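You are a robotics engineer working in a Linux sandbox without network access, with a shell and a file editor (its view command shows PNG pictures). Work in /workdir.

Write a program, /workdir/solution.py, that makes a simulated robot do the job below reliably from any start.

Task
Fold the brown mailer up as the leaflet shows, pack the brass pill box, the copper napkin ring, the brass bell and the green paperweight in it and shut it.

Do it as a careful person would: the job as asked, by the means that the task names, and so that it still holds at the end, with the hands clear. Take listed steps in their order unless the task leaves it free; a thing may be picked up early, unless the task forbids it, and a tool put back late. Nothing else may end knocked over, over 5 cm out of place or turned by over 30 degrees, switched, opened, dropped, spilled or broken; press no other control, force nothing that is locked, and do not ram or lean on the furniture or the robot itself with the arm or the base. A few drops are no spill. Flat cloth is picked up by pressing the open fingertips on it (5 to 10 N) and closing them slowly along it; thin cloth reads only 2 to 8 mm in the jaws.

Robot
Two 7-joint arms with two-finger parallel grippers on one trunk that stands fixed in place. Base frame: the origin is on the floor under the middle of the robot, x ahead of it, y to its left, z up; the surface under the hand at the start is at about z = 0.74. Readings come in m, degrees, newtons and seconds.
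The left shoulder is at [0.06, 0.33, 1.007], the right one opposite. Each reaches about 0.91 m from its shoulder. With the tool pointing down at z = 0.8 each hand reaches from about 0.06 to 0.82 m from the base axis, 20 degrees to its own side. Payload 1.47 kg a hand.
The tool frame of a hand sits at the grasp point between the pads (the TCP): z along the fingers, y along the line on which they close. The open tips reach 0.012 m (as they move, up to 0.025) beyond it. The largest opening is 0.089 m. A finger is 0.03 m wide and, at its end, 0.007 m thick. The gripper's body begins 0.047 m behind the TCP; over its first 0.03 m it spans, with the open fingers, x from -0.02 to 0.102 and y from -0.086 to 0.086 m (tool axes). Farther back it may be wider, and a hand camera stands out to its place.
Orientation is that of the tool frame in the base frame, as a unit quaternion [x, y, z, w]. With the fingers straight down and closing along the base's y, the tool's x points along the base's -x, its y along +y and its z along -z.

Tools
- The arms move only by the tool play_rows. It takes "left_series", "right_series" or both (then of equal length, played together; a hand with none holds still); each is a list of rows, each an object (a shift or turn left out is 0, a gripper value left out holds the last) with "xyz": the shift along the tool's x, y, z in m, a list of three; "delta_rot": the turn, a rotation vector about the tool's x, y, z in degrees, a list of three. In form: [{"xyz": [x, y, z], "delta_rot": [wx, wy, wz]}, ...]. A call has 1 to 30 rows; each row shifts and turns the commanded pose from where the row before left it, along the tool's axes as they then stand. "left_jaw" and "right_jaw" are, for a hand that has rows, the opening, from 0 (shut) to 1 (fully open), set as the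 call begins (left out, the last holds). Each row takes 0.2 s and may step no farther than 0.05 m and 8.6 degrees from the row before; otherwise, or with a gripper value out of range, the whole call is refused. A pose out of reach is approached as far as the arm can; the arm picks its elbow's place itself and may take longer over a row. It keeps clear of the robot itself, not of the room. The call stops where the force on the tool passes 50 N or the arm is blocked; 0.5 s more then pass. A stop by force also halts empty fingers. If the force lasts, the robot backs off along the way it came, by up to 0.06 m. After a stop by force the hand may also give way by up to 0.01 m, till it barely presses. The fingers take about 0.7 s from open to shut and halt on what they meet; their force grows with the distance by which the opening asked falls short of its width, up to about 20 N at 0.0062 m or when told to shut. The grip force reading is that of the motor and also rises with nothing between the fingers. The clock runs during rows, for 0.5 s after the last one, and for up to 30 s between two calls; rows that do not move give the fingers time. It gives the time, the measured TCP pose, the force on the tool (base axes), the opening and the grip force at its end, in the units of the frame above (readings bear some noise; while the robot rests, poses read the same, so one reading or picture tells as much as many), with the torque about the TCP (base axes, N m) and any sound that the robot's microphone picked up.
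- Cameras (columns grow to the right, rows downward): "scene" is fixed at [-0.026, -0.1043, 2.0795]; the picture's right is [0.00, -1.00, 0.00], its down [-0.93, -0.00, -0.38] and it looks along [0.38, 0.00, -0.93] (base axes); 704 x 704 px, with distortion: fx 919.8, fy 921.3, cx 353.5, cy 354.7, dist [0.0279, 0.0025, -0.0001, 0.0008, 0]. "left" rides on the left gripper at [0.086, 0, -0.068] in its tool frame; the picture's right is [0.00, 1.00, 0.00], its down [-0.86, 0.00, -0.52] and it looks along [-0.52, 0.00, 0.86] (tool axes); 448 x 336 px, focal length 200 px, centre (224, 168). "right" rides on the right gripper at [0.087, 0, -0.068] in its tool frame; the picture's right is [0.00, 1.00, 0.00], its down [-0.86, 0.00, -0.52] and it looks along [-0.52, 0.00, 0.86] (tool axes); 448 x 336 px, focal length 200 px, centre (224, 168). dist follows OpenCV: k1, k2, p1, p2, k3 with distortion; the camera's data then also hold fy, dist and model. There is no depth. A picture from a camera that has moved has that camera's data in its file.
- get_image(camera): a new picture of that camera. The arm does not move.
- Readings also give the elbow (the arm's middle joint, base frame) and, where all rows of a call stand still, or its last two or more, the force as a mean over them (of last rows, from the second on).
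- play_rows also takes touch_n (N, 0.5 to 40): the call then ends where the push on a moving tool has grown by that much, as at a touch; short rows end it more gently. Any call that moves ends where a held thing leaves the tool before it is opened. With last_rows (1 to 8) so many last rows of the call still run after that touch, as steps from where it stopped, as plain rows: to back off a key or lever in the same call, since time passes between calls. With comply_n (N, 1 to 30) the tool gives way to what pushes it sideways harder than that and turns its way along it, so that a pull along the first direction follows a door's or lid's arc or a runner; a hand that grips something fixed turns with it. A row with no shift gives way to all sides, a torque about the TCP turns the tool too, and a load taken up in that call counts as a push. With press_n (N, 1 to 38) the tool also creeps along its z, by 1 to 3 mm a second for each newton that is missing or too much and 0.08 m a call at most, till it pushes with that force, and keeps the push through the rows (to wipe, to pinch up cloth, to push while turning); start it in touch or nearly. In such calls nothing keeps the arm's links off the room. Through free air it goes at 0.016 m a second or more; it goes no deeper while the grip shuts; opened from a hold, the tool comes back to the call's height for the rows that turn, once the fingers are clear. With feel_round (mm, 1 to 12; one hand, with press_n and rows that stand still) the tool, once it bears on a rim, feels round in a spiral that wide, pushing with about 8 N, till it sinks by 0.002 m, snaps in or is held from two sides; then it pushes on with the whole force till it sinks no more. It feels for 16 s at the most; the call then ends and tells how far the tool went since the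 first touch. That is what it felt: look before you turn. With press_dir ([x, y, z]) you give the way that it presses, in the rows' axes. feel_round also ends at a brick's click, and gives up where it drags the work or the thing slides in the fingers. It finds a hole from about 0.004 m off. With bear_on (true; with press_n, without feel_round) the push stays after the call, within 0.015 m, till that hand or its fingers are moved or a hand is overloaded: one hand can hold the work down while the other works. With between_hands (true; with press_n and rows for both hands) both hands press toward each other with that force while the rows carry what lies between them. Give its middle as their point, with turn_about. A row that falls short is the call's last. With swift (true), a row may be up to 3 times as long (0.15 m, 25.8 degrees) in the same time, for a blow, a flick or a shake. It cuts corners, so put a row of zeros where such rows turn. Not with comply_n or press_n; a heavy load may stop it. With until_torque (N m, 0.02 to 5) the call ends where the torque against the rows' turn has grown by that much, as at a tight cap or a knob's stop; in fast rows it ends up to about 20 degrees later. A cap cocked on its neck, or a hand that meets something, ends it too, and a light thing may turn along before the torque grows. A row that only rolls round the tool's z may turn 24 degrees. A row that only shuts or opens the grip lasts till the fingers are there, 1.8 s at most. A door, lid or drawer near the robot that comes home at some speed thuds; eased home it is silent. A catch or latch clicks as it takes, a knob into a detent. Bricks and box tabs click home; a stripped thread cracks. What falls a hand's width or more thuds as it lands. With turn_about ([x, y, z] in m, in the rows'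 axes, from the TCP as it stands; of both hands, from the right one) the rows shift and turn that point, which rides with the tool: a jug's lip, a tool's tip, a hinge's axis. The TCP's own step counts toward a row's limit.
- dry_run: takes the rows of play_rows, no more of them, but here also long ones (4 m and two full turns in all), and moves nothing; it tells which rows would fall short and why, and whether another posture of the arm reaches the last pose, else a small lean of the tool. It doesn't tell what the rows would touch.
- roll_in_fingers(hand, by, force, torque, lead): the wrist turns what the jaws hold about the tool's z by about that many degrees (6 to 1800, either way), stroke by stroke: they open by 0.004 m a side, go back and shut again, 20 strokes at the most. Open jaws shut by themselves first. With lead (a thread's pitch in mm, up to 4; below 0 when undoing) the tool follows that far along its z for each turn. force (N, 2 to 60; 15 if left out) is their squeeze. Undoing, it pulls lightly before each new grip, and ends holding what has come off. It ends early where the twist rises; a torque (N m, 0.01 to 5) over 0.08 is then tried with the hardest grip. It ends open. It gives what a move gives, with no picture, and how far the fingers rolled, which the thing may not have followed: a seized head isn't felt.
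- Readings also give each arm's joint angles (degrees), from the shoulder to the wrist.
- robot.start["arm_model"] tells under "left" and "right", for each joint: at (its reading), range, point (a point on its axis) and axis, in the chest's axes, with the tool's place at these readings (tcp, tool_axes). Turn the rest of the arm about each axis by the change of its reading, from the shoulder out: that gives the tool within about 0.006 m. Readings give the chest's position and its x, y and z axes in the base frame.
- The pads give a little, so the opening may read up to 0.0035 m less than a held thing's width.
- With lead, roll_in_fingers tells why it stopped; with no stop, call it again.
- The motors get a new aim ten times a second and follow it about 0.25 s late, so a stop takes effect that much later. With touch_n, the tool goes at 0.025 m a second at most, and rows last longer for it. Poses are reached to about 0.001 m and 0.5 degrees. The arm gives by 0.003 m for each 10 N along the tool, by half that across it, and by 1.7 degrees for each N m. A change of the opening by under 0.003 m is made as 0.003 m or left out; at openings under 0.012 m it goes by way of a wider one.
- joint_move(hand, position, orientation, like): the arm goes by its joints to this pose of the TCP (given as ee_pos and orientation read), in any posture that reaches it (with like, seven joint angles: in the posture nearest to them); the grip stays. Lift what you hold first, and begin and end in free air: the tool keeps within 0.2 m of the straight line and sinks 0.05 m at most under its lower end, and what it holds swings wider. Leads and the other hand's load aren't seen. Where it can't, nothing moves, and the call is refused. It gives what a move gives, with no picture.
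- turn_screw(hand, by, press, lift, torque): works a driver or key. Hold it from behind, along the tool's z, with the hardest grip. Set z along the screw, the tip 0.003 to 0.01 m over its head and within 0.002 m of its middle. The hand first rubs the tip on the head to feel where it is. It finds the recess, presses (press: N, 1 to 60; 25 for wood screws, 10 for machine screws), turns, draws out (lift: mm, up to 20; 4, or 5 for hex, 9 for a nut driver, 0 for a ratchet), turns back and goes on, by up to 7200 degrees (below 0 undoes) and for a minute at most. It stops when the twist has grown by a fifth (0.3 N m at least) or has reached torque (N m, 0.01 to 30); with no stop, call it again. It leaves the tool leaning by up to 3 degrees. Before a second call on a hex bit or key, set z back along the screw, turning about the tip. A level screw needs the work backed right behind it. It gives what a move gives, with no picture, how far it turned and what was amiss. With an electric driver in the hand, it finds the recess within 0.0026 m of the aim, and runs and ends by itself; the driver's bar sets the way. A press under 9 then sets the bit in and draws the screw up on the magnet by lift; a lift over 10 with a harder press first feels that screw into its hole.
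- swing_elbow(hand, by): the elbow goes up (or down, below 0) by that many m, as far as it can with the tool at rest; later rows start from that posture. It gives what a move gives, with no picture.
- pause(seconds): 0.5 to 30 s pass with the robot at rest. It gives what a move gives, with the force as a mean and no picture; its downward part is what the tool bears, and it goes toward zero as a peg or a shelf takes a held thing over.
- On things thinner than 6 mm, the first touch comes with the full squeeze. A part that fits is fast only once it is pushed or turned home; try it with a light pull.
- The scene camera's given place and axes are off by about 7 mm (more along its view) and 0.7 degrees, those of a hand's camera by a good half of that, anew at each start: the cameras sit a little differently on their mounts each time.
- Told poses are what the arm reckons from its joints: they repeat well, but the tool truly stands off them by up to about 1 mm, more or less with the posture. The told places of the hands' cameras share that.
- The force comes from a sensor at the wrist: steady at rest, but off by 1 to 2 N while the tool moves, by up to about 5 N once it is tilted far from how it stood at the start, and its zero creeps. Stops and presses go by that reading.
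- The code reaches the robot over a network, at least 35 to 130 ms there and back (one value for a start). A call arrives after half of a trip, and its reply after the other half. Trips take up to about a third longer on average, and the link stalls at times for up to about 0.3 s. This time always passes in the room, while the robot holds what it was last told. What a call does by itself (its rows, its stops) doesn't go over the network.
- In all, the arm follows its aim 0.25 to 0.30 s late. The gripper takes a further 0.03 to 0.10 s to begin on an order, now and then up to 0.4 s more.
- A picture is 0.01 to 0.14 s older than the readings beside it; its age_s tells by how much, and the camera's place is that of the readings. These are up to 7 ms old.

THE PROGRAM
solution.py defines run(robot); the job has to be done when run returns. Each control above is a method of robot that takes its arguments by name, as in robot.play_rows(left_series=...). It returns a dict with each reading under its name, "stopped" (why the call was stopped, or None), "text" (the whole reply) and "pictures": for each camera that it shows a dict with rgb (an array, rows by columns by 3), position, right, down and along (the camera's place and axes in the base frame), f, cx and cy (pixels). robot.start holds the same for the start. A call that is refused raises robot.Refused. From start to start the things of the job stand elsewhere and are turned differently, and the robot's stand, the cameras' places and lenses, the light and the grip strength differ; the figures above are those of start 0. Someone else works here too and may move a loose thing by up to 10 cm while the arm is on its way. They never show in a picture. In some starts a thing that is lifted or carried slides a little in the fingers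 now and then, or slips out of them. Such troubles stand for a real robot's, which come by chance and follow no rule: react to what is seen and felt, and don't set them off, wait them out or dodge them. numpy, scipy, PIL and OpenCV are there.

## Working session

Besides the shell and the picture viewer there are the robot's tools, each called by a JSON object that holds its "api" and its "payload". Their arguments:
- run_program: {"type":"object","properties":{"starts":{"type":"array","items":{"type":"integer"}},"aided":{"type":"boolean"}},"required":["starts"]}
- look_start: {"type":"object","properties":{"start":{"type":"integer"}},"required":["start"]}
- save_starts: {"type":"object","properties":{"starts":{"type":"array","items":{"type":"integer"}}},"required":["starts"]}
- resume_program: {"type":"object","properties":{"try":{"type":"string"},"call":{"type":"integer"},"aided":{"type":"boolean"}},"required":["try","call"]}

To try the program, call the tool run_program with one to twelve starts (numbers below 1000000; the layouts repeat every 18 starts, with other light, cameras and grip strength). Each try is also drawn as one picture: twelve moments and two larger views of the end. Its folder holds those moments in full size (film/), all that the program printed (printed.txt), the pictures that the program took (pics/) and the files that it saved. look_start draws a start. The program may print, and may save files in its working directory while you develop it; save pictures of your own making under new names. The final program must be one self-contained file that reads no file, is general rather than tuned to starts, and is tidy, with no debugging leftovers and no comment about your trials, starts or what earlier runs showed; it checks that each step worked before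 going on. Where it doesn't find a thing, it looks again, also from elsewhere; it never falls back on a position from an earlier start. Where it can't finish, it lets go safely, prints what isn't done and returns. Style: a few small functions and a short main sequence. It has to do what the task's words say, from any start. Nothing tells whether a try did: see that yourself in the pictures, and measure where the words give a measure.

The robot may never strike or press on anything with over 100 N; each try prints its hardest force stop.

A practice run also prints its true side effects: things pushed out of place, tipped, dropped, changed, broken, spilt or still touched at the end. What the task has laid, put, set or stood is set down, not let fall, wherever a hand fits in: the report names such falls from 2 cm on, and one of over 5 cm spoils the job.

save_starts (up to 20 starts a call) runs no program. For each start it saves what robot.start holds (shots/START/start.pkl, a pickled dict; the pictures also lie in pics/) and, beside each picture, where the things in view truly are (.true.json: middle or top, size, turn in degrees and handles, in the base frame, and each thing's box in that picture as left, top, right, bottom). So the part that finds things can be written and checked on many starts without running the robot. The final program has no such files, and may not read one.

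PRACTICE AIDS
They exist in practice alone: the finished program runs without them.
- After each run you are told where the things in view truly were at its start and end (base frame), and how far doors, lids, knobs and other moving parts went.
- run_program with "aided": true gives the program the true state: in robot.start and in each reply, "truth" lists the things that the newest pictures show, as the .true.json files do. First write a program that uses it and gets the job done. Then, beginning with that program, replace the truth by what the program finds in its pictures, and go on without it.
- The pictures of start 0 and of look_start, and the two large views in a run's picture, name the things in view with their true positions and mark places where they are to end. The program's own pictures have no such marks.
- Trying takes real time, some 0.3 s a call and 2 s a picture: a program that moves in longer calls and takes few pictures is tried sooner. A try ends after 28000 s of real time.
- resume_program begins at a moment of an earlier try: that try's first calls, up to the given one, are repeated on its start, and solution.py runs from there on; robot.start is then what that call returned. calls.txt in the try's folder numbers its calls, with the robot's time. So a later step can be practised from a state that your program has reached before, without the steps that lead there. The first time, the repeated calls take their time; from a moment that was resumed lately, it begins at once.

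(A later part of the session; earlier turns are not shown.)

```bash
cd /workdir; cat src/e_pack.py; cat dev/debug.py dev/build.py; cat dev/L dev/LL dev/T dev/S
```

```text
# -------------------------------------------------------------------------- packing and shutting

def carry_in(cell, ware):
    """Carry a ware over the side wall and set it down on a free part of the floor."""
    hand = cell.left if ware[1] > cell.mailer.origin[1] else cell.right
    u, v = min([(u, v) for u in (31, -31, 40, -40, 0) for v in (27.5, -20)],
               key=lambda place: max(0.15, cell.taken[norm((FLOOR * hand.mirror)[:, :2] - place) < 22].mean()))
    grip_height = pick(hand, ware)

    def carried(u, v, w):
        return hand.at(u, v, w + grip_height, lean(0, -13), FRONT, hand.opening())

    hand.move(*hand.swing(carried(200, -30, 35)))
    hand.move(carried(140, -20, 72), carried(u, v / 2 - 5, 72), carried(u, v, 45))
    put(hand, carried(u, v, CARD))
    hand.move(carried(u, v / 2 - 5, 72), carried(150, -40, 130))


def pack_one(cell):
    """Pack the next ware, unless it has already fallen in, and see that it is in the box."""
    if len(cell.wares) + cell.packed == WARES:
        cell.wares.sort(key=lambda ware: ware[0])
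        carry_in(cell, cell.wares.pop(0))
    cell.locate(cell.mailer)
    taken = covered(cell.views, cell.mailer)
    if taken.mean() < cell.taken.mean() + 0.04:
        raise Trouble("the ware is not in the box")
    cell.packed, cell.taken = cell.packed + 1, taken


def fold_wing(hand):
    """Sweep the wing forward, then squeeze it flat on the lid so that it stays folded in."""
    holder = hand.cell.other(hand)
    on_flap = partial(holder.at, axis=lean(60), camera=UP, opening=CARD)

    def hook(fold, opening=50, away=0):
        u, v = 81.5 + 38 * cos(fold) + 2 * sin(fold), 61 - 38 * sin(fold) + 2 * cos(fold) + 6 * (fold < 90)
        return hand.at(u + away, v, 140, lean(60), UP, opening, FRONT, corner=15)

    holder.jump(on_flap(130, 61, 240))
    hand.jump(hook(-15, away=60))
    holder.move(on_flap(48, 61, 198), jaw=70, step=15)
    holder.pinch("tuck flap")
    hand.move(hand.aim, *[hook(fold) for fold in range(-15, 116, 10)], jaw=50, step=15)
    for fold in 130, 145, 160, 175, 150, 125:
        opening = 38 * sin(fold) + 4.5
        hand.move(hook(fold, opening), jaw=opening)
    hand.move(hook(100, opening), hook(100, opening, 90), step=15)
    holder.jaw(30)
    holder.move(on_flap(130, 61, 240))


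def on_tuck(lid, fold, depth):
    """A point on the middle line of the tuck flap, with the lid open by an angle, and the way the flap points."""
    way = np.array([0, -cos(lid - fold), sin(lid - fold)])
    return (0, 59 - 114.6 * cos(lid), 59.5 + 114.6 * sin(lid)) + depth * way, way


def hold_wall(hand):
    """Hold the mailer down by the outer edge of a side wall, clear of the lid."""
    fingers = partial(hand.at, axis=lean(25), opening=60)
    hand.jump(fingers(190, 0, 170))
    hand.move(fingers(125, 0, 100), fingers(102, 0, 66), fingers(102, 0, 60), fingers(102, 0, 55), jaw=60)
    hand.bear(14, 18)


def crease_tuck(hand):
    """Take the tuck flap by its end and bend it forward."""
    def grip(fold, away=0):
        point, way = on_tuck(89, fold, 24)
        axis = cos(25) * OUT + sin(25) * way
        return hand.at(*(point + 48 * OUT + away * axis), axis, -way, CARD)

    hand.jump(grip(0, 110))
    hold_wall(hand.cell.other(hand))
    hand.move(grip(0, 70), grip(0), jaw=40, step=20)
    hand.pinch("tuck flap")
    hand.move(*[grip(fold) for fold in (*range(8, 97, 8), *range(88, 47, -8))])
    hand.jaw(20)
    hand.move(grip(48, 110))
    unpin(hand.cell.other(hand))


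def shut_lid(hand):
    """Bring the lid down between the fingers, steer the tuck flap behind the front wall and press it home."""
    def astride(lid, fold, tilt, opening, depth):
        point, way = on_tuck(lid, fold, depth)
        point += 1.5 * np.cross(way, OUT) + 0.3 * np.clip(lid - fold + 10, 0, 20) * BACK
        return hand.at(*point, lean(0, -tilt), OUT, opening, FRONT)

    hand.jump(hand.at(150, 20, 260, lean(20)))
    hold_wall(hand.cell.other(hand))
    hand.move(raised(astride(89, 45, 0, 50, 38), 35), jaw=50)
    hand.move(*[astride(lid, fold, 0, 50, 38) for lid, fold in ((89, 45), (83, 55), (77, 66), (75, 80), (73, 95), (70, 110))], step=6)
    hand.cell.peek()
    for lid in 60, 50, 40, 30, 22:
        tilt = 30 - lid / 2
        opening = 33 / sin(lid + tilt)
        hand.move(astride(lid, 118, tilt, opening, 35), jaw=opening, step=12)
    hand.cell.peek()
    hand.move(astride(15, 112, 20, 52, 32), jaw=52, step=6)
    rear_pad = partial(hand.at, opening=72, pad=BACK)
    hand.move(rear_pad(0, 0, 76), jaw=72)
    hand.cell.peek()
    hand.move(rear_pad(0, -3, 70), rear_pad(0, -3, 62), step=3)
    hand.bear(9, 9)
    hand.cell.peek()
    hand.move(rear_pad(0, -3, 70), rear_pad(0, -3, 130), step=10)
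    unpin(hand.cell.other(hand))


# ======== DEBUG
import pickle, json, sys, traceback
np.set_printoptions(precision=1,suppress=True,linewidth=200)
_T={}; _N=[0]; _LOG=open('log.txt','w'); _SHOTS=[]
TN={'front':'front wall','back':'back wall','lid':'lid','tuck':'tuck flap'}
for _s in('left','right'):
    for a,b in (('front ear','front ear'),('back ear','back ear'),('wing','lid wing'),('wall','outer wall'),('top','wall top'),('inner','inner wall')): TN[f'{_s} {a}']=f'{_s} {b}'
AB=lambda n:''.join(x[0] for x in TN[n].split())
def log(*a): print(*a,file=_LOG,flush=True)
_call=Arms.call
def call(s,control,**a):
    _N[0]+=1
    st=[f for f in traceback.extract_stack() if f.name not in('call','play','move','both','jaw','shift','jump','<lambda>','pinch','bear','look','<listcomp>')][-1]
    try: r=_call(s,control,**a)
    except Trouble as e: log(_N[0],st.name,'REFUSED',e); raise
    for x in r.get('truth') or []:
        o=_T.get(x['name'])
        if o and not any(h.loaded for h in s.hands) and st.name not in('put','square_up','raise_walls') and (x['name']=='brown mailer' or 'mailer' not in x['name']) and norm(np.subtract(x['centre'],o['centre']))>.02:
            log('  MOVED',x['name'],np.array(o['centre'])*1000,'->',np.array(x['centre'])*1000,'tilt',x.get('tilt'),'t',o['clock'],s.reply['clock'])
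        _T[x['name']]=dict(x,clock=s.reply['clock'])
    if control=='get_image':
        _SHOTS.append((_N[0],st.name,a['camera'],r['pictures'][a['camera']],r.get('truth'))); return r
    o,R=s.mailer.frame(); out=[]
    for h in s.hands:
        if h.name+'_series' in a or a.get('hand')==h.name or norm(h.force())>6:
            m=h.measured(); tip=(R.T@(m.p+m.R[:,2]*tip_length(h.opening())-o))*h.mirror
            out.append('%s %s F%s op%.1f/%.0f J%s'%(h.name[0].upper(),tip,(R.T@h.force())*h.mirror,h.opening(),s.reply[h.name+'_grip_force'],np.round(s.reply[h.name+'_joint angles'][2:]).astype(int)))
    log(' ',_N[0],st.name,'jm' if control=='joint_move' else '',re.sub(r' +',' ',' | '.join(out)).replace('[ ','['),(r['stopped'] or '')[:75],r.get('heard') or '','REACH' if 'out of reach' in r['text'] else '')
    return r
Arms.call=call
def true_pose(t):
    return np.array(t['brown mailer']['centre'][:2])*1000,t['brown mailer']['yaw']
def report(s,est=True):
    m=s.mailer; fresh={n:_T['brown mailer '+t]['now'] for n,t in TN.items() if s.reply['clock']-_T.get('brown mailer '+t,{'clock':-99})['clock']<1.5}
    e=''
    if 'brown mailer' in _T: c,y=true_pose(_T); e='err %s %.1f tilt %s'%((m.frame()[1][:2,:2].T@(m.origin[:2]-c)),wrap(m.yaw-y),_T['brown mailer']['tilt'])
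    for side in('left','right'):
        a=[fresh.get(f'{side} {n}',0) for n in('wall','top','inner')]; q=np.cumsum(a)
        if q[2]>250 and not est and not 88<a[1]<92: e+=' %s tab u %.2f w %.2f'%(a,93.2+cos(q)@[58,7,59],1.5+sin(q)@[58,7,59])
    if est: e+=' q%d/%d'%(support(m,s.views),support(m,s.views,12))+(' cov%.3f'%covered(s.views,m).mean() if m.folds['left inner'] and not m.folds['left wing'] else '')
    log('  SEE' if est else '  PEEK',m.origin,'%.1f'%m.yaw,e,' '.join('%s=%s%s'%(AB(n),'%.0f/'%m.folds[n] if est else '','%.0f'%fresh[n] if n in fresh else '') for n in TN if (est and m.folds[n]) or abs(fresh.get(n,0))>1.5))
def peek(s):
    if _T and PEEK:
        for c in('left','right','scene'): s.call('get_image',camera=c)
        report(s,False)
Cell.peek=peek
_locate=Cell.locate
def locate(s,*a,**k):
    try: return _locate(s,*a,**k)
    finally:
        if s.views: report(s)
Cell.locate=locate
_let_go=let_go
def let_go(c):
    log('  TROUBLE',sys.exc_info()[1]); c.peek(); _let_go(c)
def state(c,i):
    return dict(i=i,call=_N[0],mailer=c.mailer.numbers().tolist(),mounts=[h.mount.tolist() for h in c.hands],model=c.reply['arm_model'],wares=[w.tolist() for w in c.wares],packed=c.packed,taken=np.flatnonzero(c.taken).tolist(),bench=None if c.bench is None else c.bench.tolist())
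def run(robot):
    c=Cell(robot); first=0; states=[]
    for x in robot.start.get('truth') or []: _T[x['name']]=dict(x,clock=-50)
    if RESUME:
        first=RESUME['i']; _N[0]=RESUME['call']; c.mailer=Mailer(*RESUME['mailer']); c.wares=[np.array(w) for w in RESUME['wares']]; c.bench=np.array(RESUME['bench'])
        c.clearance=np.full(GRID.shape[:2],100.); c.packed=RESUME.get('packed',4-len(c.wares)); c.taken[RESUME.get('taken',[])]=True
        c.reply.setdefault('arm_model',RESUME['model'])
        for h,m in zip(c.hands,RESUME['mounts']): h.mount=np.array(m)
    try:
        for i,(name,step,arg,folds) in list(enumerate(plan(c)))[first:LAST+1]:
            log('==',i,name,'call',_N[0],'t',c.reply['clock']); states.append(state(c,i))
            if 'attempt' in globals():
                attempt(c,step,arg,folds); continue
            step(arg)
            if folds is not None: c.locate(c.mailer,c.mailer.folded(folds))
        states.append(state(c,i+1)); print('ok up to',i,'t',c.reply['clock'])
    except Trouble as e: print('TROUBLE in',i,name,':',str(e)[:150]); log('TROUBLE',e); c.peek()
    finally:
        json.dump(states,open('states.json','w')); pickle.dump(_SHOTS,open('shots.pkl','wb'))
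if WATCH:
    _call2=Arms.call
    def call2(s,control,**a):
        r=_call2(s,control,**a)
        if control!='get_image' and WATCH[0]<s.reply['clock']<WATCH[1]:
            for c in('left','right','scene'): _call2(s,'get_image',camera=c)
        return r
    Arms.call=call2
# usage: build.py LAST [rundir step] ; 'final' -> no debug
import sys,glob,json,os
src=''.join(open(f).read() for f in sorted(glob.glob('/workdir/src/*.py')))
if sys.argv[1]!='final':
    st=None
    if len(sys.argv)>2:
        d=glob.glob(f'/workdir/runs/{sys.argv[2]}*')[0]; st=[s for s in json.load(open(d+'/states.json')) if s['i']==int(sys.argv[3])][0]; print(os.path.basename(d),'call',st['call'])
    src+=f'\nLAST={sys.argv[1]}; PEEK={os.environ.get("PEEK",1)}; WATCH={os.environ.get("WATCH",0)}; RESUME={st}\n'+open('/workdir/dev/debug.py').read()
else: src=''.join(l for l in src.splitlines(True) if '.peek()' not in l)
open('/workdir/solution.py','w').write(src); compile(src,'s','exec')
#!/bin/bash
# usage: L run [from-step]
d=$(ls -d /workdir/runs/$1* | head -1)
sed -n "/^== ${2:-}/,\$p" $d/log.txt | grep -v "look_from" | cut -c1-200
#!/bin/bash
d=$(ls -d /workdir/runs/* | tail -1); echo $d; /workdir/dev/L $(basename $d) $1 | sed 's/J\[[^]]*\]//g'
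#!/bin/bash
# terse: troubles and last sight
for d in /workdir/runs/$1*; do echo "##### $(basename $d)"; awk '/^==/{s=$2} /TROUBLE|thud|REACH|REFUSED|passed|blocked|MOVED/{if($0!~/MOVED brown mailer/|| s!=10) print s":"$0}' $d/log.txt | sed 's/J\[[^]]*\]//g' | cut -c1-170; echo "drags $(( $(grep -c ' square_up ' $d/log.txt)/3 ))"; grep SEE $d/log.txt | tail -1 | sed 's/ [lr][fb]e=[^ ]*//g' | cut -c1-220; done
#!/bin/bash
for d in /workdir/runs/$1*; do echo "##### $(basename $d)"; sed -n "/^== ${2:-}/,\$p" $d/log.txt | grep "^==\|SEE\|PEEK\|TROUBLE\|click\|thud\|REACH\|REFUSED\|passed\|blocked\|left the\|MOVED" | sed 's/ [lr][a-z]*=\(8[789]\|9[012]\)\(\/\(8[789]\|9[012]\)\?\)\?\b\/\?//g' | cut -c1-170; done
```

```bash
cd /workdir; python3 dev/build.py final; wc solution.py; dev/L 088_start2 12 | sed 's/J\[[^]]*\]//g' | head -120
```

```text
  991  5491 44744 solution.py
== 12 pack ware 1 of 4 call 443 t 656.3
  444 pick jm R [290.7 -61.1 231.5] F[0. -0.1 -0.1] op88.3/0    
  445 sight  R [395.1 -32.1 161.7] F[0.2 -0.1 0.3] op88.3/0    
  447 pick  R [342.8 -80.6 54.7] F[-0.1 0.3 0.7] op76.3/0    
  449 pick  R [342.5 -80.4 14.7] F[0.2 0. 0.3] op76.3/0    
  450 pick  R [342.3 -80.6 14.7] F[0.2 -0.2 0.2] op76.3/0    
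  451 pick  R [343.5 -79.6 7.8] F[0.4 0.4 0. ] op40.8/17    
  452 pick  R [343.7 -80.6 48.5] F[0.1 -0.1 -0.3] op40.8/17    
  453 carry_in  R [199.8 -29.3 43.2] F[0.3 0.1 -0.2] op40.8/17    
  454 carry_in  R [31.1 27. 52.2] F[-0. 0.3 -0.8] op40.8/17    
  455 put  R [31.2 27.7 36.3] F[0.2 0.1 -0.9] op40.8/17    
  456 put  R [31.4 27.8 10.7] F[0.1 -0.2 -0.2] op40.8/17  stopped in row 1 (right hand): the force on the tool changed by as much as   
  457 put  R [31.4 27.6 11.6] F[0.4 -0.4 0.1] op48.0/0    
  458 put  R [30.8 26.7 61.8] F[0.1 -0.2 -0.1] op48.0/0    
  459 carry_in  R [149.6 -40.3 138.2] F[0.1 0.2 0.4] op48.0/0    
  SEE [517.2 -10.8 740. ] -91.1 err [0.7 0.2] -0.1 tilt 0 q961/987 cov0.099 fw=88/89 bw=89/ lfe=90/90 lbe=90/ llw=0/-4 low=91/90 lwt=90/94 liw=90/ rfe=90/90 rbe=90/ row=90/90 rwt=91/90 riw=90/89
  SEE [517.3 -10.5 740. ] -91.1 err [0.5 0.3] -0.1 tilt 0 q958/974 cov0.100 fw=88/ bw=89/ lfe=90/90 lbe=90/ llw=0/-4 low=91/90 lwt=89/94 liw=90/ rfe=90/90 rbe=90/ row=89/90 rwt=91/90 riw=90/89
== 13 pack ware 2 of 4 call 469 t 694.3
  470 pick jm L [309.1 -73.1 232.4] F[0. 0.2 -0.6] op88.8/0    
  471 sight  L [414.6 -44. 162.2] F[-0.2 0.7 -0.6] op88.8/0    
  473 pick  L [359.4 -91.5 54.5] F[-0.1 0.3 -0.4] op76.1/0    
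  475 pick  L [358.9 -91.2 15.1] F[-0.2 0.2 -0.5] op76.1/0    
  476 pick  L [359.1 -91.3 15. ] F[-0.2 0.2 -0.3] op76.1/0    
  477 pick  L [360.1 -90.2 8.6] F[-0.2 0.4 -0.3] op44.9/26    
  478 pick  L [360. -91. 47.8] F[-0.1 0.2 -1.2] op44.9/25    
  479 carry_in  L [210.8 -33.3 42.3] F[0.4 0.2 -0.3] op35.5/0  stopped in row 7 (left hand): the held thing left the tool; the commanded p  
  TROUBLE a ware slipped out of the fingers
  PEEK [517.3 -10.5 740. ] -91.1 err [0.5 0.3] -0.1 tilt 0 [89.5, 93.7, 85.6] tab u 85.48 w 0.12 fw=89 lfe=90 llw=-4 low=90 lwt=94 liw=86 row=90 rwt=90 riw=89
  483 let_go  L [211.4 -34.1 44.1] F[0. 0.1 -0.2] op35.5/0    
  484 let_go  L [211.4 -34.5 45.7] F[0.3 0.1 -0.4] op49.7/0    
  485 let_go  L [210.1 -49.9 114.1] F[0.1 0.4 -0.5] op49.7/0    
  486 let_go  L [209.7 -50.2 178.2] F[0.3 -0.1 -0.8] op49.7/0    
  487 let_go  R [181. -56.5 224.6] F[-0.2 -0.5 0. ] op88.3/0    
  488 let_go  R [181. -56.5 224.4] F[0.2 -0.1 -0.2] op88.3/0    
  489 let_go  R [180.8 -56.8 294.1] F[-0.1 -0.2 0. ] op88.3/0    
  490 let_go  R [180.9 -56.8 294.2] F[0.4 0.2 0. ] op88.3/0    
  SEE [516.8 -10.6 740. ] -91.1 err [ 0.6 -0.1] -0.1 tilt 0 q919/953 cov0.105 fw=88/89 bw=89/ lfe=90/90 lbe=90/ llw=0/-4 low=91/90 lwt=90/94 liw=90/86 rfe=90/90 rbe=90/ row=90/90 rwt=91/90 riw=90/89
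  516 pick jm L [309.3 -72.8 232.2] F[-0.2 -0.4 -0.2] op88.8/0    
  517 sight  L [289.9 10. 162.3] F[-0.2 -0.2 -0.6] op88.8/0    
  519 pick  L [251.4 -49.7 55. ] F[-0.1 0.9 0.5] op75.6/0    
  521 pick  L [251.5 -50. 14.8] F[0.2 0.4 -0.2] op75.6/0    
  522 pick  L [251.5 -50.3 14.6] F[0.3 0.1 -0.2] op75.6/0    
  523 pick  L [252.3 -49. 8.3] F[0.4 0.3 -0.2] op44.4/22    
  524 pick  L [252.7 -49.9 48.2] F[-0.2 -0.1 -0.3] op44.4/22    
  525 carry_in  L [200.3 -29.7 42.5] F[0.3 0.3 -1.2] op44.4/22    
  526 carry_in  L [83.4 -5.4 79. ] F[0.1 0.4 -0.4] op35.3/0  stopped in row 4 (left hand): the held thing left the tool; the commanded p  
  TROUBLE a ware slipped out of the fingers
  PEEK [516.8 -10.6 740. ] -91.1 err [ 0.6 -0.1] -0.1 tilt 0 [89.5, 93.7, 85.6] tab u 85.48 w 0.12 fw=89 bw=89 lfe=90 llw=-4 low=90 lwt=94 liw=86 rwt=90 riw=89
  530 let_go  L [83.1 -5.2 81.5] F[-0.1 0.1 -0.5] op35.3/0    
  531 let_go  L [83.4 -5.9 82.7] F[0.5 0.5 -0.5] op49.2/0    
  532 let_go  L [83.3 -22. 150.2] F[0.1 0.3 -0.7] op49.2/0    
  533 let_go  L [83.2 -21.9 177.5] F[0.3 0.3 -0.7] op49.2/0    
  534 let_go  R [221.1 -62.6 274.1] F[-0. 0.1 0. ] op88.3/0    
  535 let_go  R [221.1 -62.6 274. ] F[0.1 -0.2 0. ] op88.3/0    
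  536 let_go  R [220.8 -63.2 343.6] F[-0.1 0.1 -0.3] op88.3/0    
  537 let_go  R [220.7 -63.1 343.7] F[0.1 0.2 0. ] op88.3/0    
  SEE [517.5 -10.7 740. ] -91.1 err [0.7 0.5] -0.1 tilt 0 q949/1000 cov0.100 fw=88/89 bw=89/89 lfe=90/90 lbe=90/ llw=0/-4 low=91/90 lwt=90/94 liw=90/86 rfe=90/90 rbe=90/ row=90/90 rwt=91/90 riw=90/89
  563 pick jm L [308.9 -73.5 232.6] F[-0.1 0.1 -0.5] op88.8/0    
  564 sight  L [161.3 44.5 162. ] F[0. 0.4 -0.3] op88.8/0    
  MOVED brown mailer [517. -10. 741.] -> [546. -22. 741.] tilt 0 t 831.6 833.5
  MOVED green paperweight [544. -42. 752.] -> [568. -56. 752.] tilt 0 t 831.6 833.5
  566 pick  L [136.2 -20.5 56.7] F[0.1 -0.4 2.1] op76.8/1    
  568 pick  L [136.1 -20.7 52.3] F[0.4 -0.2 2.1] op76.1/1  stopped in row 1 (left hand): the force on the tool changed by as much as w  
  569 pick  L [136.8 -20.9 75.6] F[0.4 0.2 0.2] op76.1/0    
  570 sight  L [161.5 46.4 160.4] F[-0.6 0.1 -0.7] op88.8/0    
  572 pick  L [137.5 -21. 53.5] F[-0.1 0.7 -0.1] op76.1/0    
  574 pick  L [137.4 -21. 21.9] F[-0.2 0.4 -0.2] op76.1/0  stopped in row 1 (left hand): the force on the tool changed by as much as w  
  575 pick  L [136.9 -21.2 76.5] F[-0.1 1.1 -0.2] op76.1/0    
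  576 sight  L [162.1 44.4 162.8] F[-0.4 0.2 0. ] op88.8/0    
  578 pick  L [137.1 -21.6 54.9] F[0.2 0.1 -0.1] op76.1/0    
  580 pick  L [137.2 -21.5 20.5] F[0.1 0.5 -0.2] op76.1/0  stopped in row 1 (left hand): the force on the tool changed by as much as w  
  581 pick  L [137. -21.1 77.7] F[0. 0.5 -0.5] op76.1/0    
  582 sight  L [163.1 45.6 163. ] F[-0.4 0.5 0. ] op88.8/0    
  584 pick  L [136.6 -20.8 54.8] F[0.6 0.6 -0.2] op76.1/0    
  586 pick  L [136.7 -20.5 19.1] F[0.2 0.5 -0.2] op76.1/0  stopped in row 1 (left hand): the force on the tool changed by as much as w  
  587 pick  L [137. -21.5 77. ] F[0.3 0.2 -0.3] op76.1/0    
  588 sight  L [162.7 45.2 161.6] F[-0.3 0.4 -0.1] op88.8/0    
  590 pick  L [137.3 -21.3 54.1] F[-0.1 0.5 0.3] op76.1/0    
  592 pick  L [136.3 -20.8 17.4] F[-0.2 0.4 -0.3] op76.1/0  stopped in row 1 (left hand): the force on the tool changed by as much as w  
  593 pick  L [136.4 -21.3 77.5] F[-0.1 0.6 0. ] op76.1/0    
  TROUBLE a ware could not be picked up
  PEEK [517.5 -10.7 740. ] -91.1 err [-21.6 -37. ] 5.9 tilt 0 [89.5, 93.4, 85.9] tab u 85.48 w 0.16 fw=89 bw=91 l=31 lfe=90 llw=-4 low=90 lwt=93 liw=86
  597 let_go  L [136.8 -21.6 78.5] F[0.2 0.8 -0.2] op76.1/0    
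  598 let_go  L [136.3 -22.5 83. ] F[0.2 0.9 -0.2] op88.8/0    
  599 let_go  L [130.3 -37.8 151.9] F[-0.2 0.4 -0.2] op88.8/0    
  600 let_go  L [130. -37.3 188. ] F[0. 0.8 -0.1] op88.8/0    
  601 let_go  R [220.5 -63.1 274.2] F[0.1 -0.1 -0.3] op88.3/0    
  602 let_go  R [220.5 -63.1 274.1] F[0.2 0. -0.5] op88.3/0    
  603 let_go  R [220.5 -63.3 344. ] F[0.2 0.1 -0.4] op88.3/0    
  604 let_go  R [220.3 -63.3 344.3] F[0. -0.1 -0.2] op88.3/0    
  SEE [553.7 -34.  740. ] -97.2 err [ 1.1 -0.2] -0.2 tilt 0 q592/803 cov0.192 fw=89/89 bw=92/ l=0/31 lfe=90/90 lbe=90/ llw=0/-4 low=90/90 lwt=90/93 liw=90/86 rfe=90/ rbe=90/ row=90/90 rwt=92/95 riw=90
  630 pick jm L [317.8 -144.8 232.2] F[0.1 0.4 0.3] op88.8/0    
  631 sight  L [184.7 -12. 162.6] F[0.1 0.6 -0.1] op88.8/0    
  633 pick  L [152.2 -74.5 54.9] F[0.1 0.5 0.3] op76.1/0    
  635 pick  L [152.5 -74.6 15.8] F[0.8 -0.2 0.4] op76.1/0  stopped in row 1 (left hand): the force on the tool changed by as much as w  
  636 pick  L [151.6 -75.1 77.3] F[0.4 0.2 -0.1] op76.1/0    
  637 sight  L [184.2 -11. 163. ] F[-0.2 0.2 -0.4] op88.8/0    
  639 pick  L [151.3 -74.6 54.7] F[0.4 0.1 -0.3] op76.1/0    
  641 pick  L [151.3 -74.5 16.2] F[0. 0.3 -0.2] op76.1/0    
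  642 pick  L [151.3 -74.4 15.9] F[0.8 -0.3 2. ] op76.1/0    
  643 pick  L [152.3 -73.6 8.3] F[0.4 0.2 -0.2] op43.9/22    
  644 pick  L [152.7 -73.5 48.5] F[0.7 0.7 -1.1] op43.9/22    
  645 carry_in  L [199. -29.8 43.7] F[-0.1 0.5 -0.8] op43.9/22    
  646 carry_in  L [26.1 29.7 65.4] F[1.8 -4.6 15.8] op43.9/22    
  647 put  L [25.9 32.1 50.2] F[1.2 -2.6 17.3] op43.7/22    
  648 put  L [24.7 32.2 49.1] F[0.5 -0.1 -0.9] op43.7/20  stopped in row 1 (left hand): the force on the tool changed by as much as w  
  649 put  L [25.5 32.5 50.1] F[0.7 0. -0.3] op50.4/0    
  650 put  L [31.8 27.7 62.6] F[0. 0.2 -0.1] op50.4/0    
  651 carry_in  L [150.7 -40. 138.9] F[-0.1 0.5 -0.1] op50.4/0    
  SEE [ 578.4 -106.5  740. ] -101.5 err [0.4 0.5] 0.5 tilt 0 q480/788 cov0.162 fw=89/89 bw=88/89 l=0/28 lfe=90/90 lbe=90/ llw=0/-4 low=90/ lwt=90/93 liw=90/ rfe=90/ rbe=90/ row=78/90 rwt=92/95 riw=90/
  SEE [ 578.5 -106.6  740. ] -101.6 err [0.5 0.6] 0.4 tilt 0 q518/901 cov0.192 fw=89/89 bw=94/89 l=0/28 lfe=90/ lbe=90/ llw=0/-4 low=90/ lwt=94/93 liw=94/86 rfe=90/ rbe=90/ row=89/90 rwt=91/95 riw=90/
== 14 pack ware 3 of 4 call 681 t 986.4
  682 pick jm R [215.5 -87.8 231.4] F[0.5 -0.2 0.1] op88.3/0    
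  683 sight  R [290.2 58.1 161.8] F[-0.1 0.1 0. ] op88.3/0    
  685 pick  R [251.4 0.8 54.7] F[0.2 0.2 0. ] op76.3/0    
  687 pick  R [252.1 0.5 15.5] F[-0.2 -0. -0.2] op76.3/0    
  688 pick  R [251.8 0.4 14.7] F[0.2 -0.1 0.2] op76.3/0    
  689 pick  R [252.9 1.9 7.2] F[0.1 -0.2 0.1] op35.5/0    
  690 pick  R [252.4 1.2 10.7] F[-0.1 -0. -0.2] op60.5/0    
  691 pick  R [251.8 1.1 28.7] F[0.1 -0.1 -0.3] op60.5/0    
```

{"api": "run_program", "payload": {"starts": [18,23,25]}}

```text
start 18: the program ran to its end; ended at 786 s after 553 calls; force stops 1, the hardest at 62 N; side effects: none; picture: runs/089_start18/film.png
truly, at the start (base frame, m): brown mailer middle [0.401, -0.052, 0.741], turned -106.0 degrees; brass pill box middle [0.395, 0.271, 0.751], turned 98.0 degrees; brown mailer inside top [0.405, -0.053, 0.743], turned -106.0 degrees; copper napkin ring middle [0.628, 0.167, 0.753], turned 48.0 degrees; brass bell middle [0.435, -0.343, 0.756], turned -148.0 degrees; green paperweight middle [0.519, -0.374, 0.749], turned -49.0 degrees; brown mailer right back ear middle [0.453, -0.187, 0.741], turned to 0.0 degrees (shut 90.0, open 0.0); brown mailer right lid wing middle [0.542, -0.198, 0.741], turned to 0.0 degrees (shut 90.0, open 0.0); brown mailer left back ear middle [0.515, 0.037, 0.741], turned to 0.0 degrees (shut 90.0, open 0.0); brown mailer left inner wall middle [0.451, 0.128, 0.741], turned to 0.0 degrees (shut 90.0, open 0.0); brown mailer left wall top middle [0.442, 0.097, 0.741], turned to 0.0 degrees (shut 90.0, open 0.0); brown mailer left outer wall middle [0.434, 0.066, 0.741], turned to -0.0 degrees (shut 90.0, open 0.0); brown mailer right inner wall middle [0.35, -0.231, 0.741], turned to 0.0 degrees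 (shut 90.0, open 0.0); brown mailer right wall top middle [0.359, -0.201, 0.741], turned to 0.0 degrees (shut 90.0, open 0.0); brown mailer right outer wall middle [0.368, -0.17, 0.741], turned to -0.0 degrees (shut 90.0, open 0.0); brown mailer left lid wing middle [0.598, 0.001, 0.741], turned to 0.0 degrees (shut 90.0, open 0.0)
truly, at the end (base frame, m): brown mailer middle [0.497, 0.071, 0.741], turned -92.0 degrees; brass pill box middle [0.348, 0.451, 0.751], turned 131.0 degrees; brown mailer inside top [0.501, 0.071, 0.743], turned -92.0 degrees; copper napkin ring middle [0.651, 0.459, 0.753], turned 74.0 degrees; brass bell middle [0.419, -0.395, 0.756], turned -158.0 degrees; green paperweight middle [0.519, -0.374, 0.749], turned -49.0 degrees; brown mailer left front ear middle [0.452, 0.167, 0.778], turned to 80.0 degrees (shut 90.0, open 0.0); brown mailer left lid wing middle [0.618, 0.169, 0.841], turned to 15.9 degrees (shut 90.0, open 0.0); brown mailer tuck flap middle [0.656, 0.065, 0.911], turned to -1.2 degrees (shut 90.0, open 0.0); brown mailer right inner wall middle [0.491, -0.091, 0.784], turned to 49.8 degrees (shut 90.0, open 0.0); brown mailer left back ear middle [0.558, 0.165, 0.779], turned to 76.3 degrees (shut 90.0, open 0.0); brown mailer lid middle [0.619, 0.067, 0.837], turned to 13.6 degrees (shut 90.0, open 0.0); brown mailer front wall middle [0.425, 0.074, 0.767], turned to 63.8 degrees (shut 90.0, open 0.0); brown mailer left outer wall middle [0.501, 0.194, 0.742], turned to 0.0 degrees (shut 90.0, open 0.0); brown mailer right lid wing middle [0.615, -0.037, 0.839], turned to 1.4 degrees (shut 90.0, open 0.0); brown mailer left wall top middle [0.503, 0.226, 0.742], turned to -0.0 degrees (shut 90.0, open 0.0)
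truly, parts that move: brown mailer right back ear turns from 90 (shut) to 0 (open) degrees: 0 at the start, 0 to 150.3 on the way, 75.9 at the end; brown mailer right lid wing turns from 90 (shut) to 0 (open) degrees: 0 at the start, -1.4 to 1.4 on the way, 1.4 at the end; brown mailer left back ear turns from 90 (shut) to 0 (open) degrees: 0 at the start, 0 to 151.5 on the way, 76.3 at the end; brown mailer left inner wall turns from 90 (shut) to 0 (open) degrees: 0 at the start, 0 to 0.1 on the way, 0 at the end; brown mailer left wall top turns from 90 (shut) to 0 (open) degrees: 0 at the start, 0 to 0.2 on the way, -0 at the end; brown mailer left outer wall turns from 90 (shut) to 0 (open) degrees: -0 at the start, -0 to 0.8 on the way, 0 at the end; brown mailer right inner wall turns from 90 (shut) to 0 (open) degrees: 0 at the start, 0 to 88.3 on the way, 49.8 at the end; brown mailer right wall top turns from 90 (shut) to 0 (open) degrees: 0 at the start, -0.1 to 49.1 on the way, 16.3 at the end
lock_side: the tabs do not click
lock_side: stopped in row 3 (right hand): the force on the tool passed its limit at 62 N (the readings are from after the stop); the commanded pose is now the measured one
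lock_side: the tabs do not click
lock_side: the tabs do not click
Stopped (the tabs do not click). Not done: lock the right wall; flatten the wing; raise the left wall; lock the left wall; pack ware 1 of 4; pack ware 2 of 4; pack ware 3 of 4; pack ware 4 of 4; fold the left wing in; fold the right wing in; crease the tuck flap; shut the lid

start 23: the program ran to its end; ended at 886 s after 547 calls; force stops 0; side effects: none; picture: runs/089_start23/film.png
truly, at the start (base frame, m): brown mailer middle [0.389, 0.058, 0.741], turned -98.0 degrees; brass pill box middle [0.541, 0.345, 0.751], turned 23.0 degrees; brown mailer inside top [0.393, 0.057, 0.743], turned -98.0 degrees; copper napkin ring middle [0.633, 0.234, 0.753], turned -73.0 degrees; brass bell middle [0.364, -0.337, 0.756], turned -38.0 degrees; green paperweight middle [0.531, -0.288, 0.749], turned -11.0 degrees; brown mailer left inner wall middle [0.415, 0.243, 0.741], turned to 0.0 degrees (shut 90.0, open 0.0); brown mailer left wall top middle [0.41, 0.211, 0.741], turned to 0.0 degrees (shut 90.0, open 0.0); brown mailer left back ear middle [0.491, 0.161, 0.741], turned to 0.0 degrees (shut 90.0, open 0.0); brown mailer left outer wall middle [0.406, 0.179, 0.741], turned to -0.0 degrees (shut 90.0, open 0.0); brown mailer left lid wing middle [0.577, 0.136, 0.741], turned to 0.0 degrees (shut 90.0, open 0.0); brown mailer left front ear middle [0.319, 0.185, 0.741], turned to -0.0 degrees (shut 90.0, open 0.0); brown mailer right inner wall middle [0.363, -0.127, 0.741], turned to 0.0 degrees (shut 90.0, open 0.0); brown mailer right wall top middle [0.367, -0.095, 0.741], turned to 0.0 degrees (shut 90.0, open 0.0); brown mailer right back ear middle [0.459, -0.069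, 0.741], turned to 0.0 degrees (shut 90.0, open 0.0); brown mailer right outer wall middle [0.372, -0.063, 0.741], turned to -0.0 degrees (shut 90.0, open 0.0)
truly, at the end (base frame, m): brown mailer right wall top middle [0.526, -0.094, 0.799], turned to 91.1 degrees (shut 90.0, open 0.0); brown mailer left wall top middle [0.533, 0.086, 0.8], turned to 90.0 degrees (shut 90.0, open 0.0); brown mailer right lid wing middle [0.525, -0.086, 0.777], turned to 90.6 degrees (shut 90.0, open 0.0); brown mailer right outer wall middle [0.526, -0.097, 0.771], turned to 89.5 degrees (shut 90.0, open 0.0); brown mailer right inner wall middle [0.526, -0.09, 0.771], turned to 88.2 degrees (shut 90.0, open 0.0); brown mailer left lid wing middle [0.532, 0.077, 0.777], turned to 92.6 degrees (shut 90.0, open 0.0); brown mailer left outer wall middle [0.534, 0.09, 0.771], turned to 89.5 degrees (shut 90.0, open 0.0); brown mailer left inner wall middle [0.533, 0.082, 0.771], turned to 89.3 degrees (shut 90.0, open 0.0); brown mailer lid middle [0.53, -0.004, 0.799], turned to 89.5 degrees (shut 90.0, open 0.0); brown mailer tuck flap middle [0.473, -0.001, 0.772], turned to 90.1 degrees (shut 90.0, open 0.0); brown mailer front wall middle [0.47, -0.001, 0.77], turned to 89.1 degrees (shut 90.0, open 0.0); brown mailer back wall middle [0.588, -0.006, 0.771], turned to 91.3 degrees (shut 90.0, open 0.0); leaflet middle [0.768, -0.315, 0.873], turned -87.0 degrees
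truly, parts that move: brown mailer left inner wall turns from 90 (shut) to 0 (open) degrees: 0 at the start, 0 to 103 on the way, 89.3 at the end; brown mailer left wall top turns from 90 (shut) to 0 (open) degrees: 0 at the start, 0 to 99.5 on the way, 90 at the end; brown mailer left back ear turns from 90 (shut) to 0 (open) degrees: 0 at the start, 0 to 151.9 on the way, 89.5 at the end; brown mailer left outer wall turns from 90 (shut) to 0 (open) degrees: -0 at the start, -0 to 90.4 on the way, 89.5 at the end; brown mailer left lid wing turns from 90 (shut) to 0 (open) degrees: 0 at the start, -4 to 172 on the way, 92.6 at the end; brown mailer left front ear turns from 90 (shut) to 0 (open) degrees: -0 at the start, -0.1 to 158.4 on the way, 89.5 at the end; brown mailer right inner wall turns from 90 (shut) to 0 (open) degrees: 0 at the start, 0 to 107.6 on the way, 88.2 at the end; brown mailer right wall top turns from 90 (shut) to 0 (open) degrees: 0 at the start, -0.1 to 99.1 on the way, 91.1 at the end
crease_tuck: not folded far enough: tuck
crease_tuck: the tuck flap is not between the fingers
The mailer is folded, packed and shut.

start 25: the program ran to its end; ended at 729 s after 470 calls; force stops 0; side effects: none; picture: runs/089_start25/film.png
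truly, at the start (base frame, m): brown mailer middle [0.412, 0.024, 0.741], turned -91.0 degrees; brass pill box middle [0.402, 0.344, 0.751], turned -30.0 degrees; brown mailer inside top [0.416, 0.024, 0.743], turned -91.0 degrees; copper napkin ring middle [0.633, 0.324, 0.753], turned 86.0 degrees; brass bell middle [0.414, -0.265, 0.756], turned -72.0 degrees; green paperweight middle [0.666, -0.212, 0.749], turned 12.0 degrees; brown mailer right outer wall middle [0.41, -0.098, 0.741], turned to -0.0 degrees (shut 90.0, open 0.0); brown mailer right wall top middle [0.409, -0.131, 0.741], turned to 0.0 degrees (shut 90.0, open 0.0); brown mailer right back ear middle [0.496, -0.093, 0.741], turned to 0.0 degrees (shut 90.0, open 0.0); brown mailer right inner wall middle [0.408, -0.162, 0.741], turned to 0.0 degrees (shut 90.0, open 0.0); brown mailer right front ear middle [0.323, -0.09, 0.741], turned to -0.0 degrees (shut 90.0, open 0.0); brown mailer right lid wing middle [0.586, -0.082, 0.741], turned to 0.0 degrees (shut 90.0, open 0.0); brown mailer back wall middle [0.5, 0.023, 0.741], turned to -0.0 degrees (shut 90.0, open 0.0); brown mailer left inner wall middle [0.415, 0.211, 0.741], turned to 0.0 degrees (shut 90.0, open 0.0); brown mailer left wall top middle [0.415, 0.179, 0.741], turned to 0.0 degrees (shut 90.0, open 0.0); brown mailer left back ear middle [0.501, 0.139, 0.741], turned to 0.0 degrees (shut 90.0, open 0.0)
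truly, at the end (base frame, m): brown mailer middle [0.51, 0.0, 0.741], turned -88.0 degrees; brown mailer left wall top middle [0.507, 0.09, 0.799], turned to 91.1 degrees (shut 90.0, open 0.0); brown mailer right wall top middle [0.513, -0.09, 0.8], turned to 87.5 degrees (shut 90.0, open 0.0); brown mailer left lid wing middle [0.507, 0.082, 0.777], turned to 90.5 degrees (shut 90.0, open 0.0); brown mailer left outer wall middle [0.507, 0.094, 0.771], turned to 89.5 degrees (shut 90.0, open 0.0); brown mailer right lid wing middle [0.512, -0.082, 0.777], turned to 89.1 degrees (shut 90.0, open 0.0); brown mailer right outer wall middle [0.513, -0.093, 0.771], turned to 89.5 degrees (shut 90.0, open 0.0); brown mailer left inner wall middle [0.507, 0.087, 0.771], turned to 88.2 degrees (shut 90.0, open 0.0); brown mailer right inner wall middle [0.513, -0.086, 0.771], turned to 91.8 degrees (shut 90.0, open 0.0); brown mailer lid middle [0.51, 0.0, 0.799], turned to 89.5 degrees (shut 90.0, open 0.0); brown mailer tuck flap middle [0.453, -0.002, 0.772], turned to 90.1 degrees (shut 90.0, open 0.0); brown mailer front wall middle [0.451, -0.002, 0.77], turned to 89.1 degrees (shut 90.0, open 0.0); brown mailer back wall middle [0.568, 0.002, 0.771], turned to 91.2 degrees (shut 90.0, open 0.0); leaflet middle [0.836, -0.144, 0.873], turned -87.0 degrees
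truly, parts that move: brown mailer right outer wall turns from 90 (shut) to 0 (open) degrees: -0 at the start, -0 to 90.4 on the way, 89.5 at the end; brown mailer right wall top turns from 90 (shut) to 0 (open) degrees: 0 at the start, -0.9 to 90.3 on the way, 87.5 at the end; brown mailer right back ear turns from 90 (shut) to 0 (open) degrees: 0 at the start, 0 to 154.4 on the way, 89.5 at the end; brown mailer right inner wall turns from 90 (shut) to 0 (open) degrees: 0 at the start, 0 to 110.1 on the way, 91.8 at the end; brown mailer right front ear turns from 90 (shut) to 0 (open) degrees: -0 at the start, -0.1 to 157.1 on the way, 89.5 at the end; brown mailer right lid wing turns from 90 (shut) to 0 (open) degrees: 0 at the start, -10.3 to 171.9 on the way, 89.1 at the end; brown mailer back wall turns from 90 (shut) to 0 (open) degrees: -0 at the start, -0 to 91.4 on the way, 91.2 at the end; brown mailer left inner wall turns from 90 (shut) to 0 (open) degrees: 0 at the start, 0 to 97.9 on the way, 88.2 at the end
The mailer is folded, packed and shut.
```

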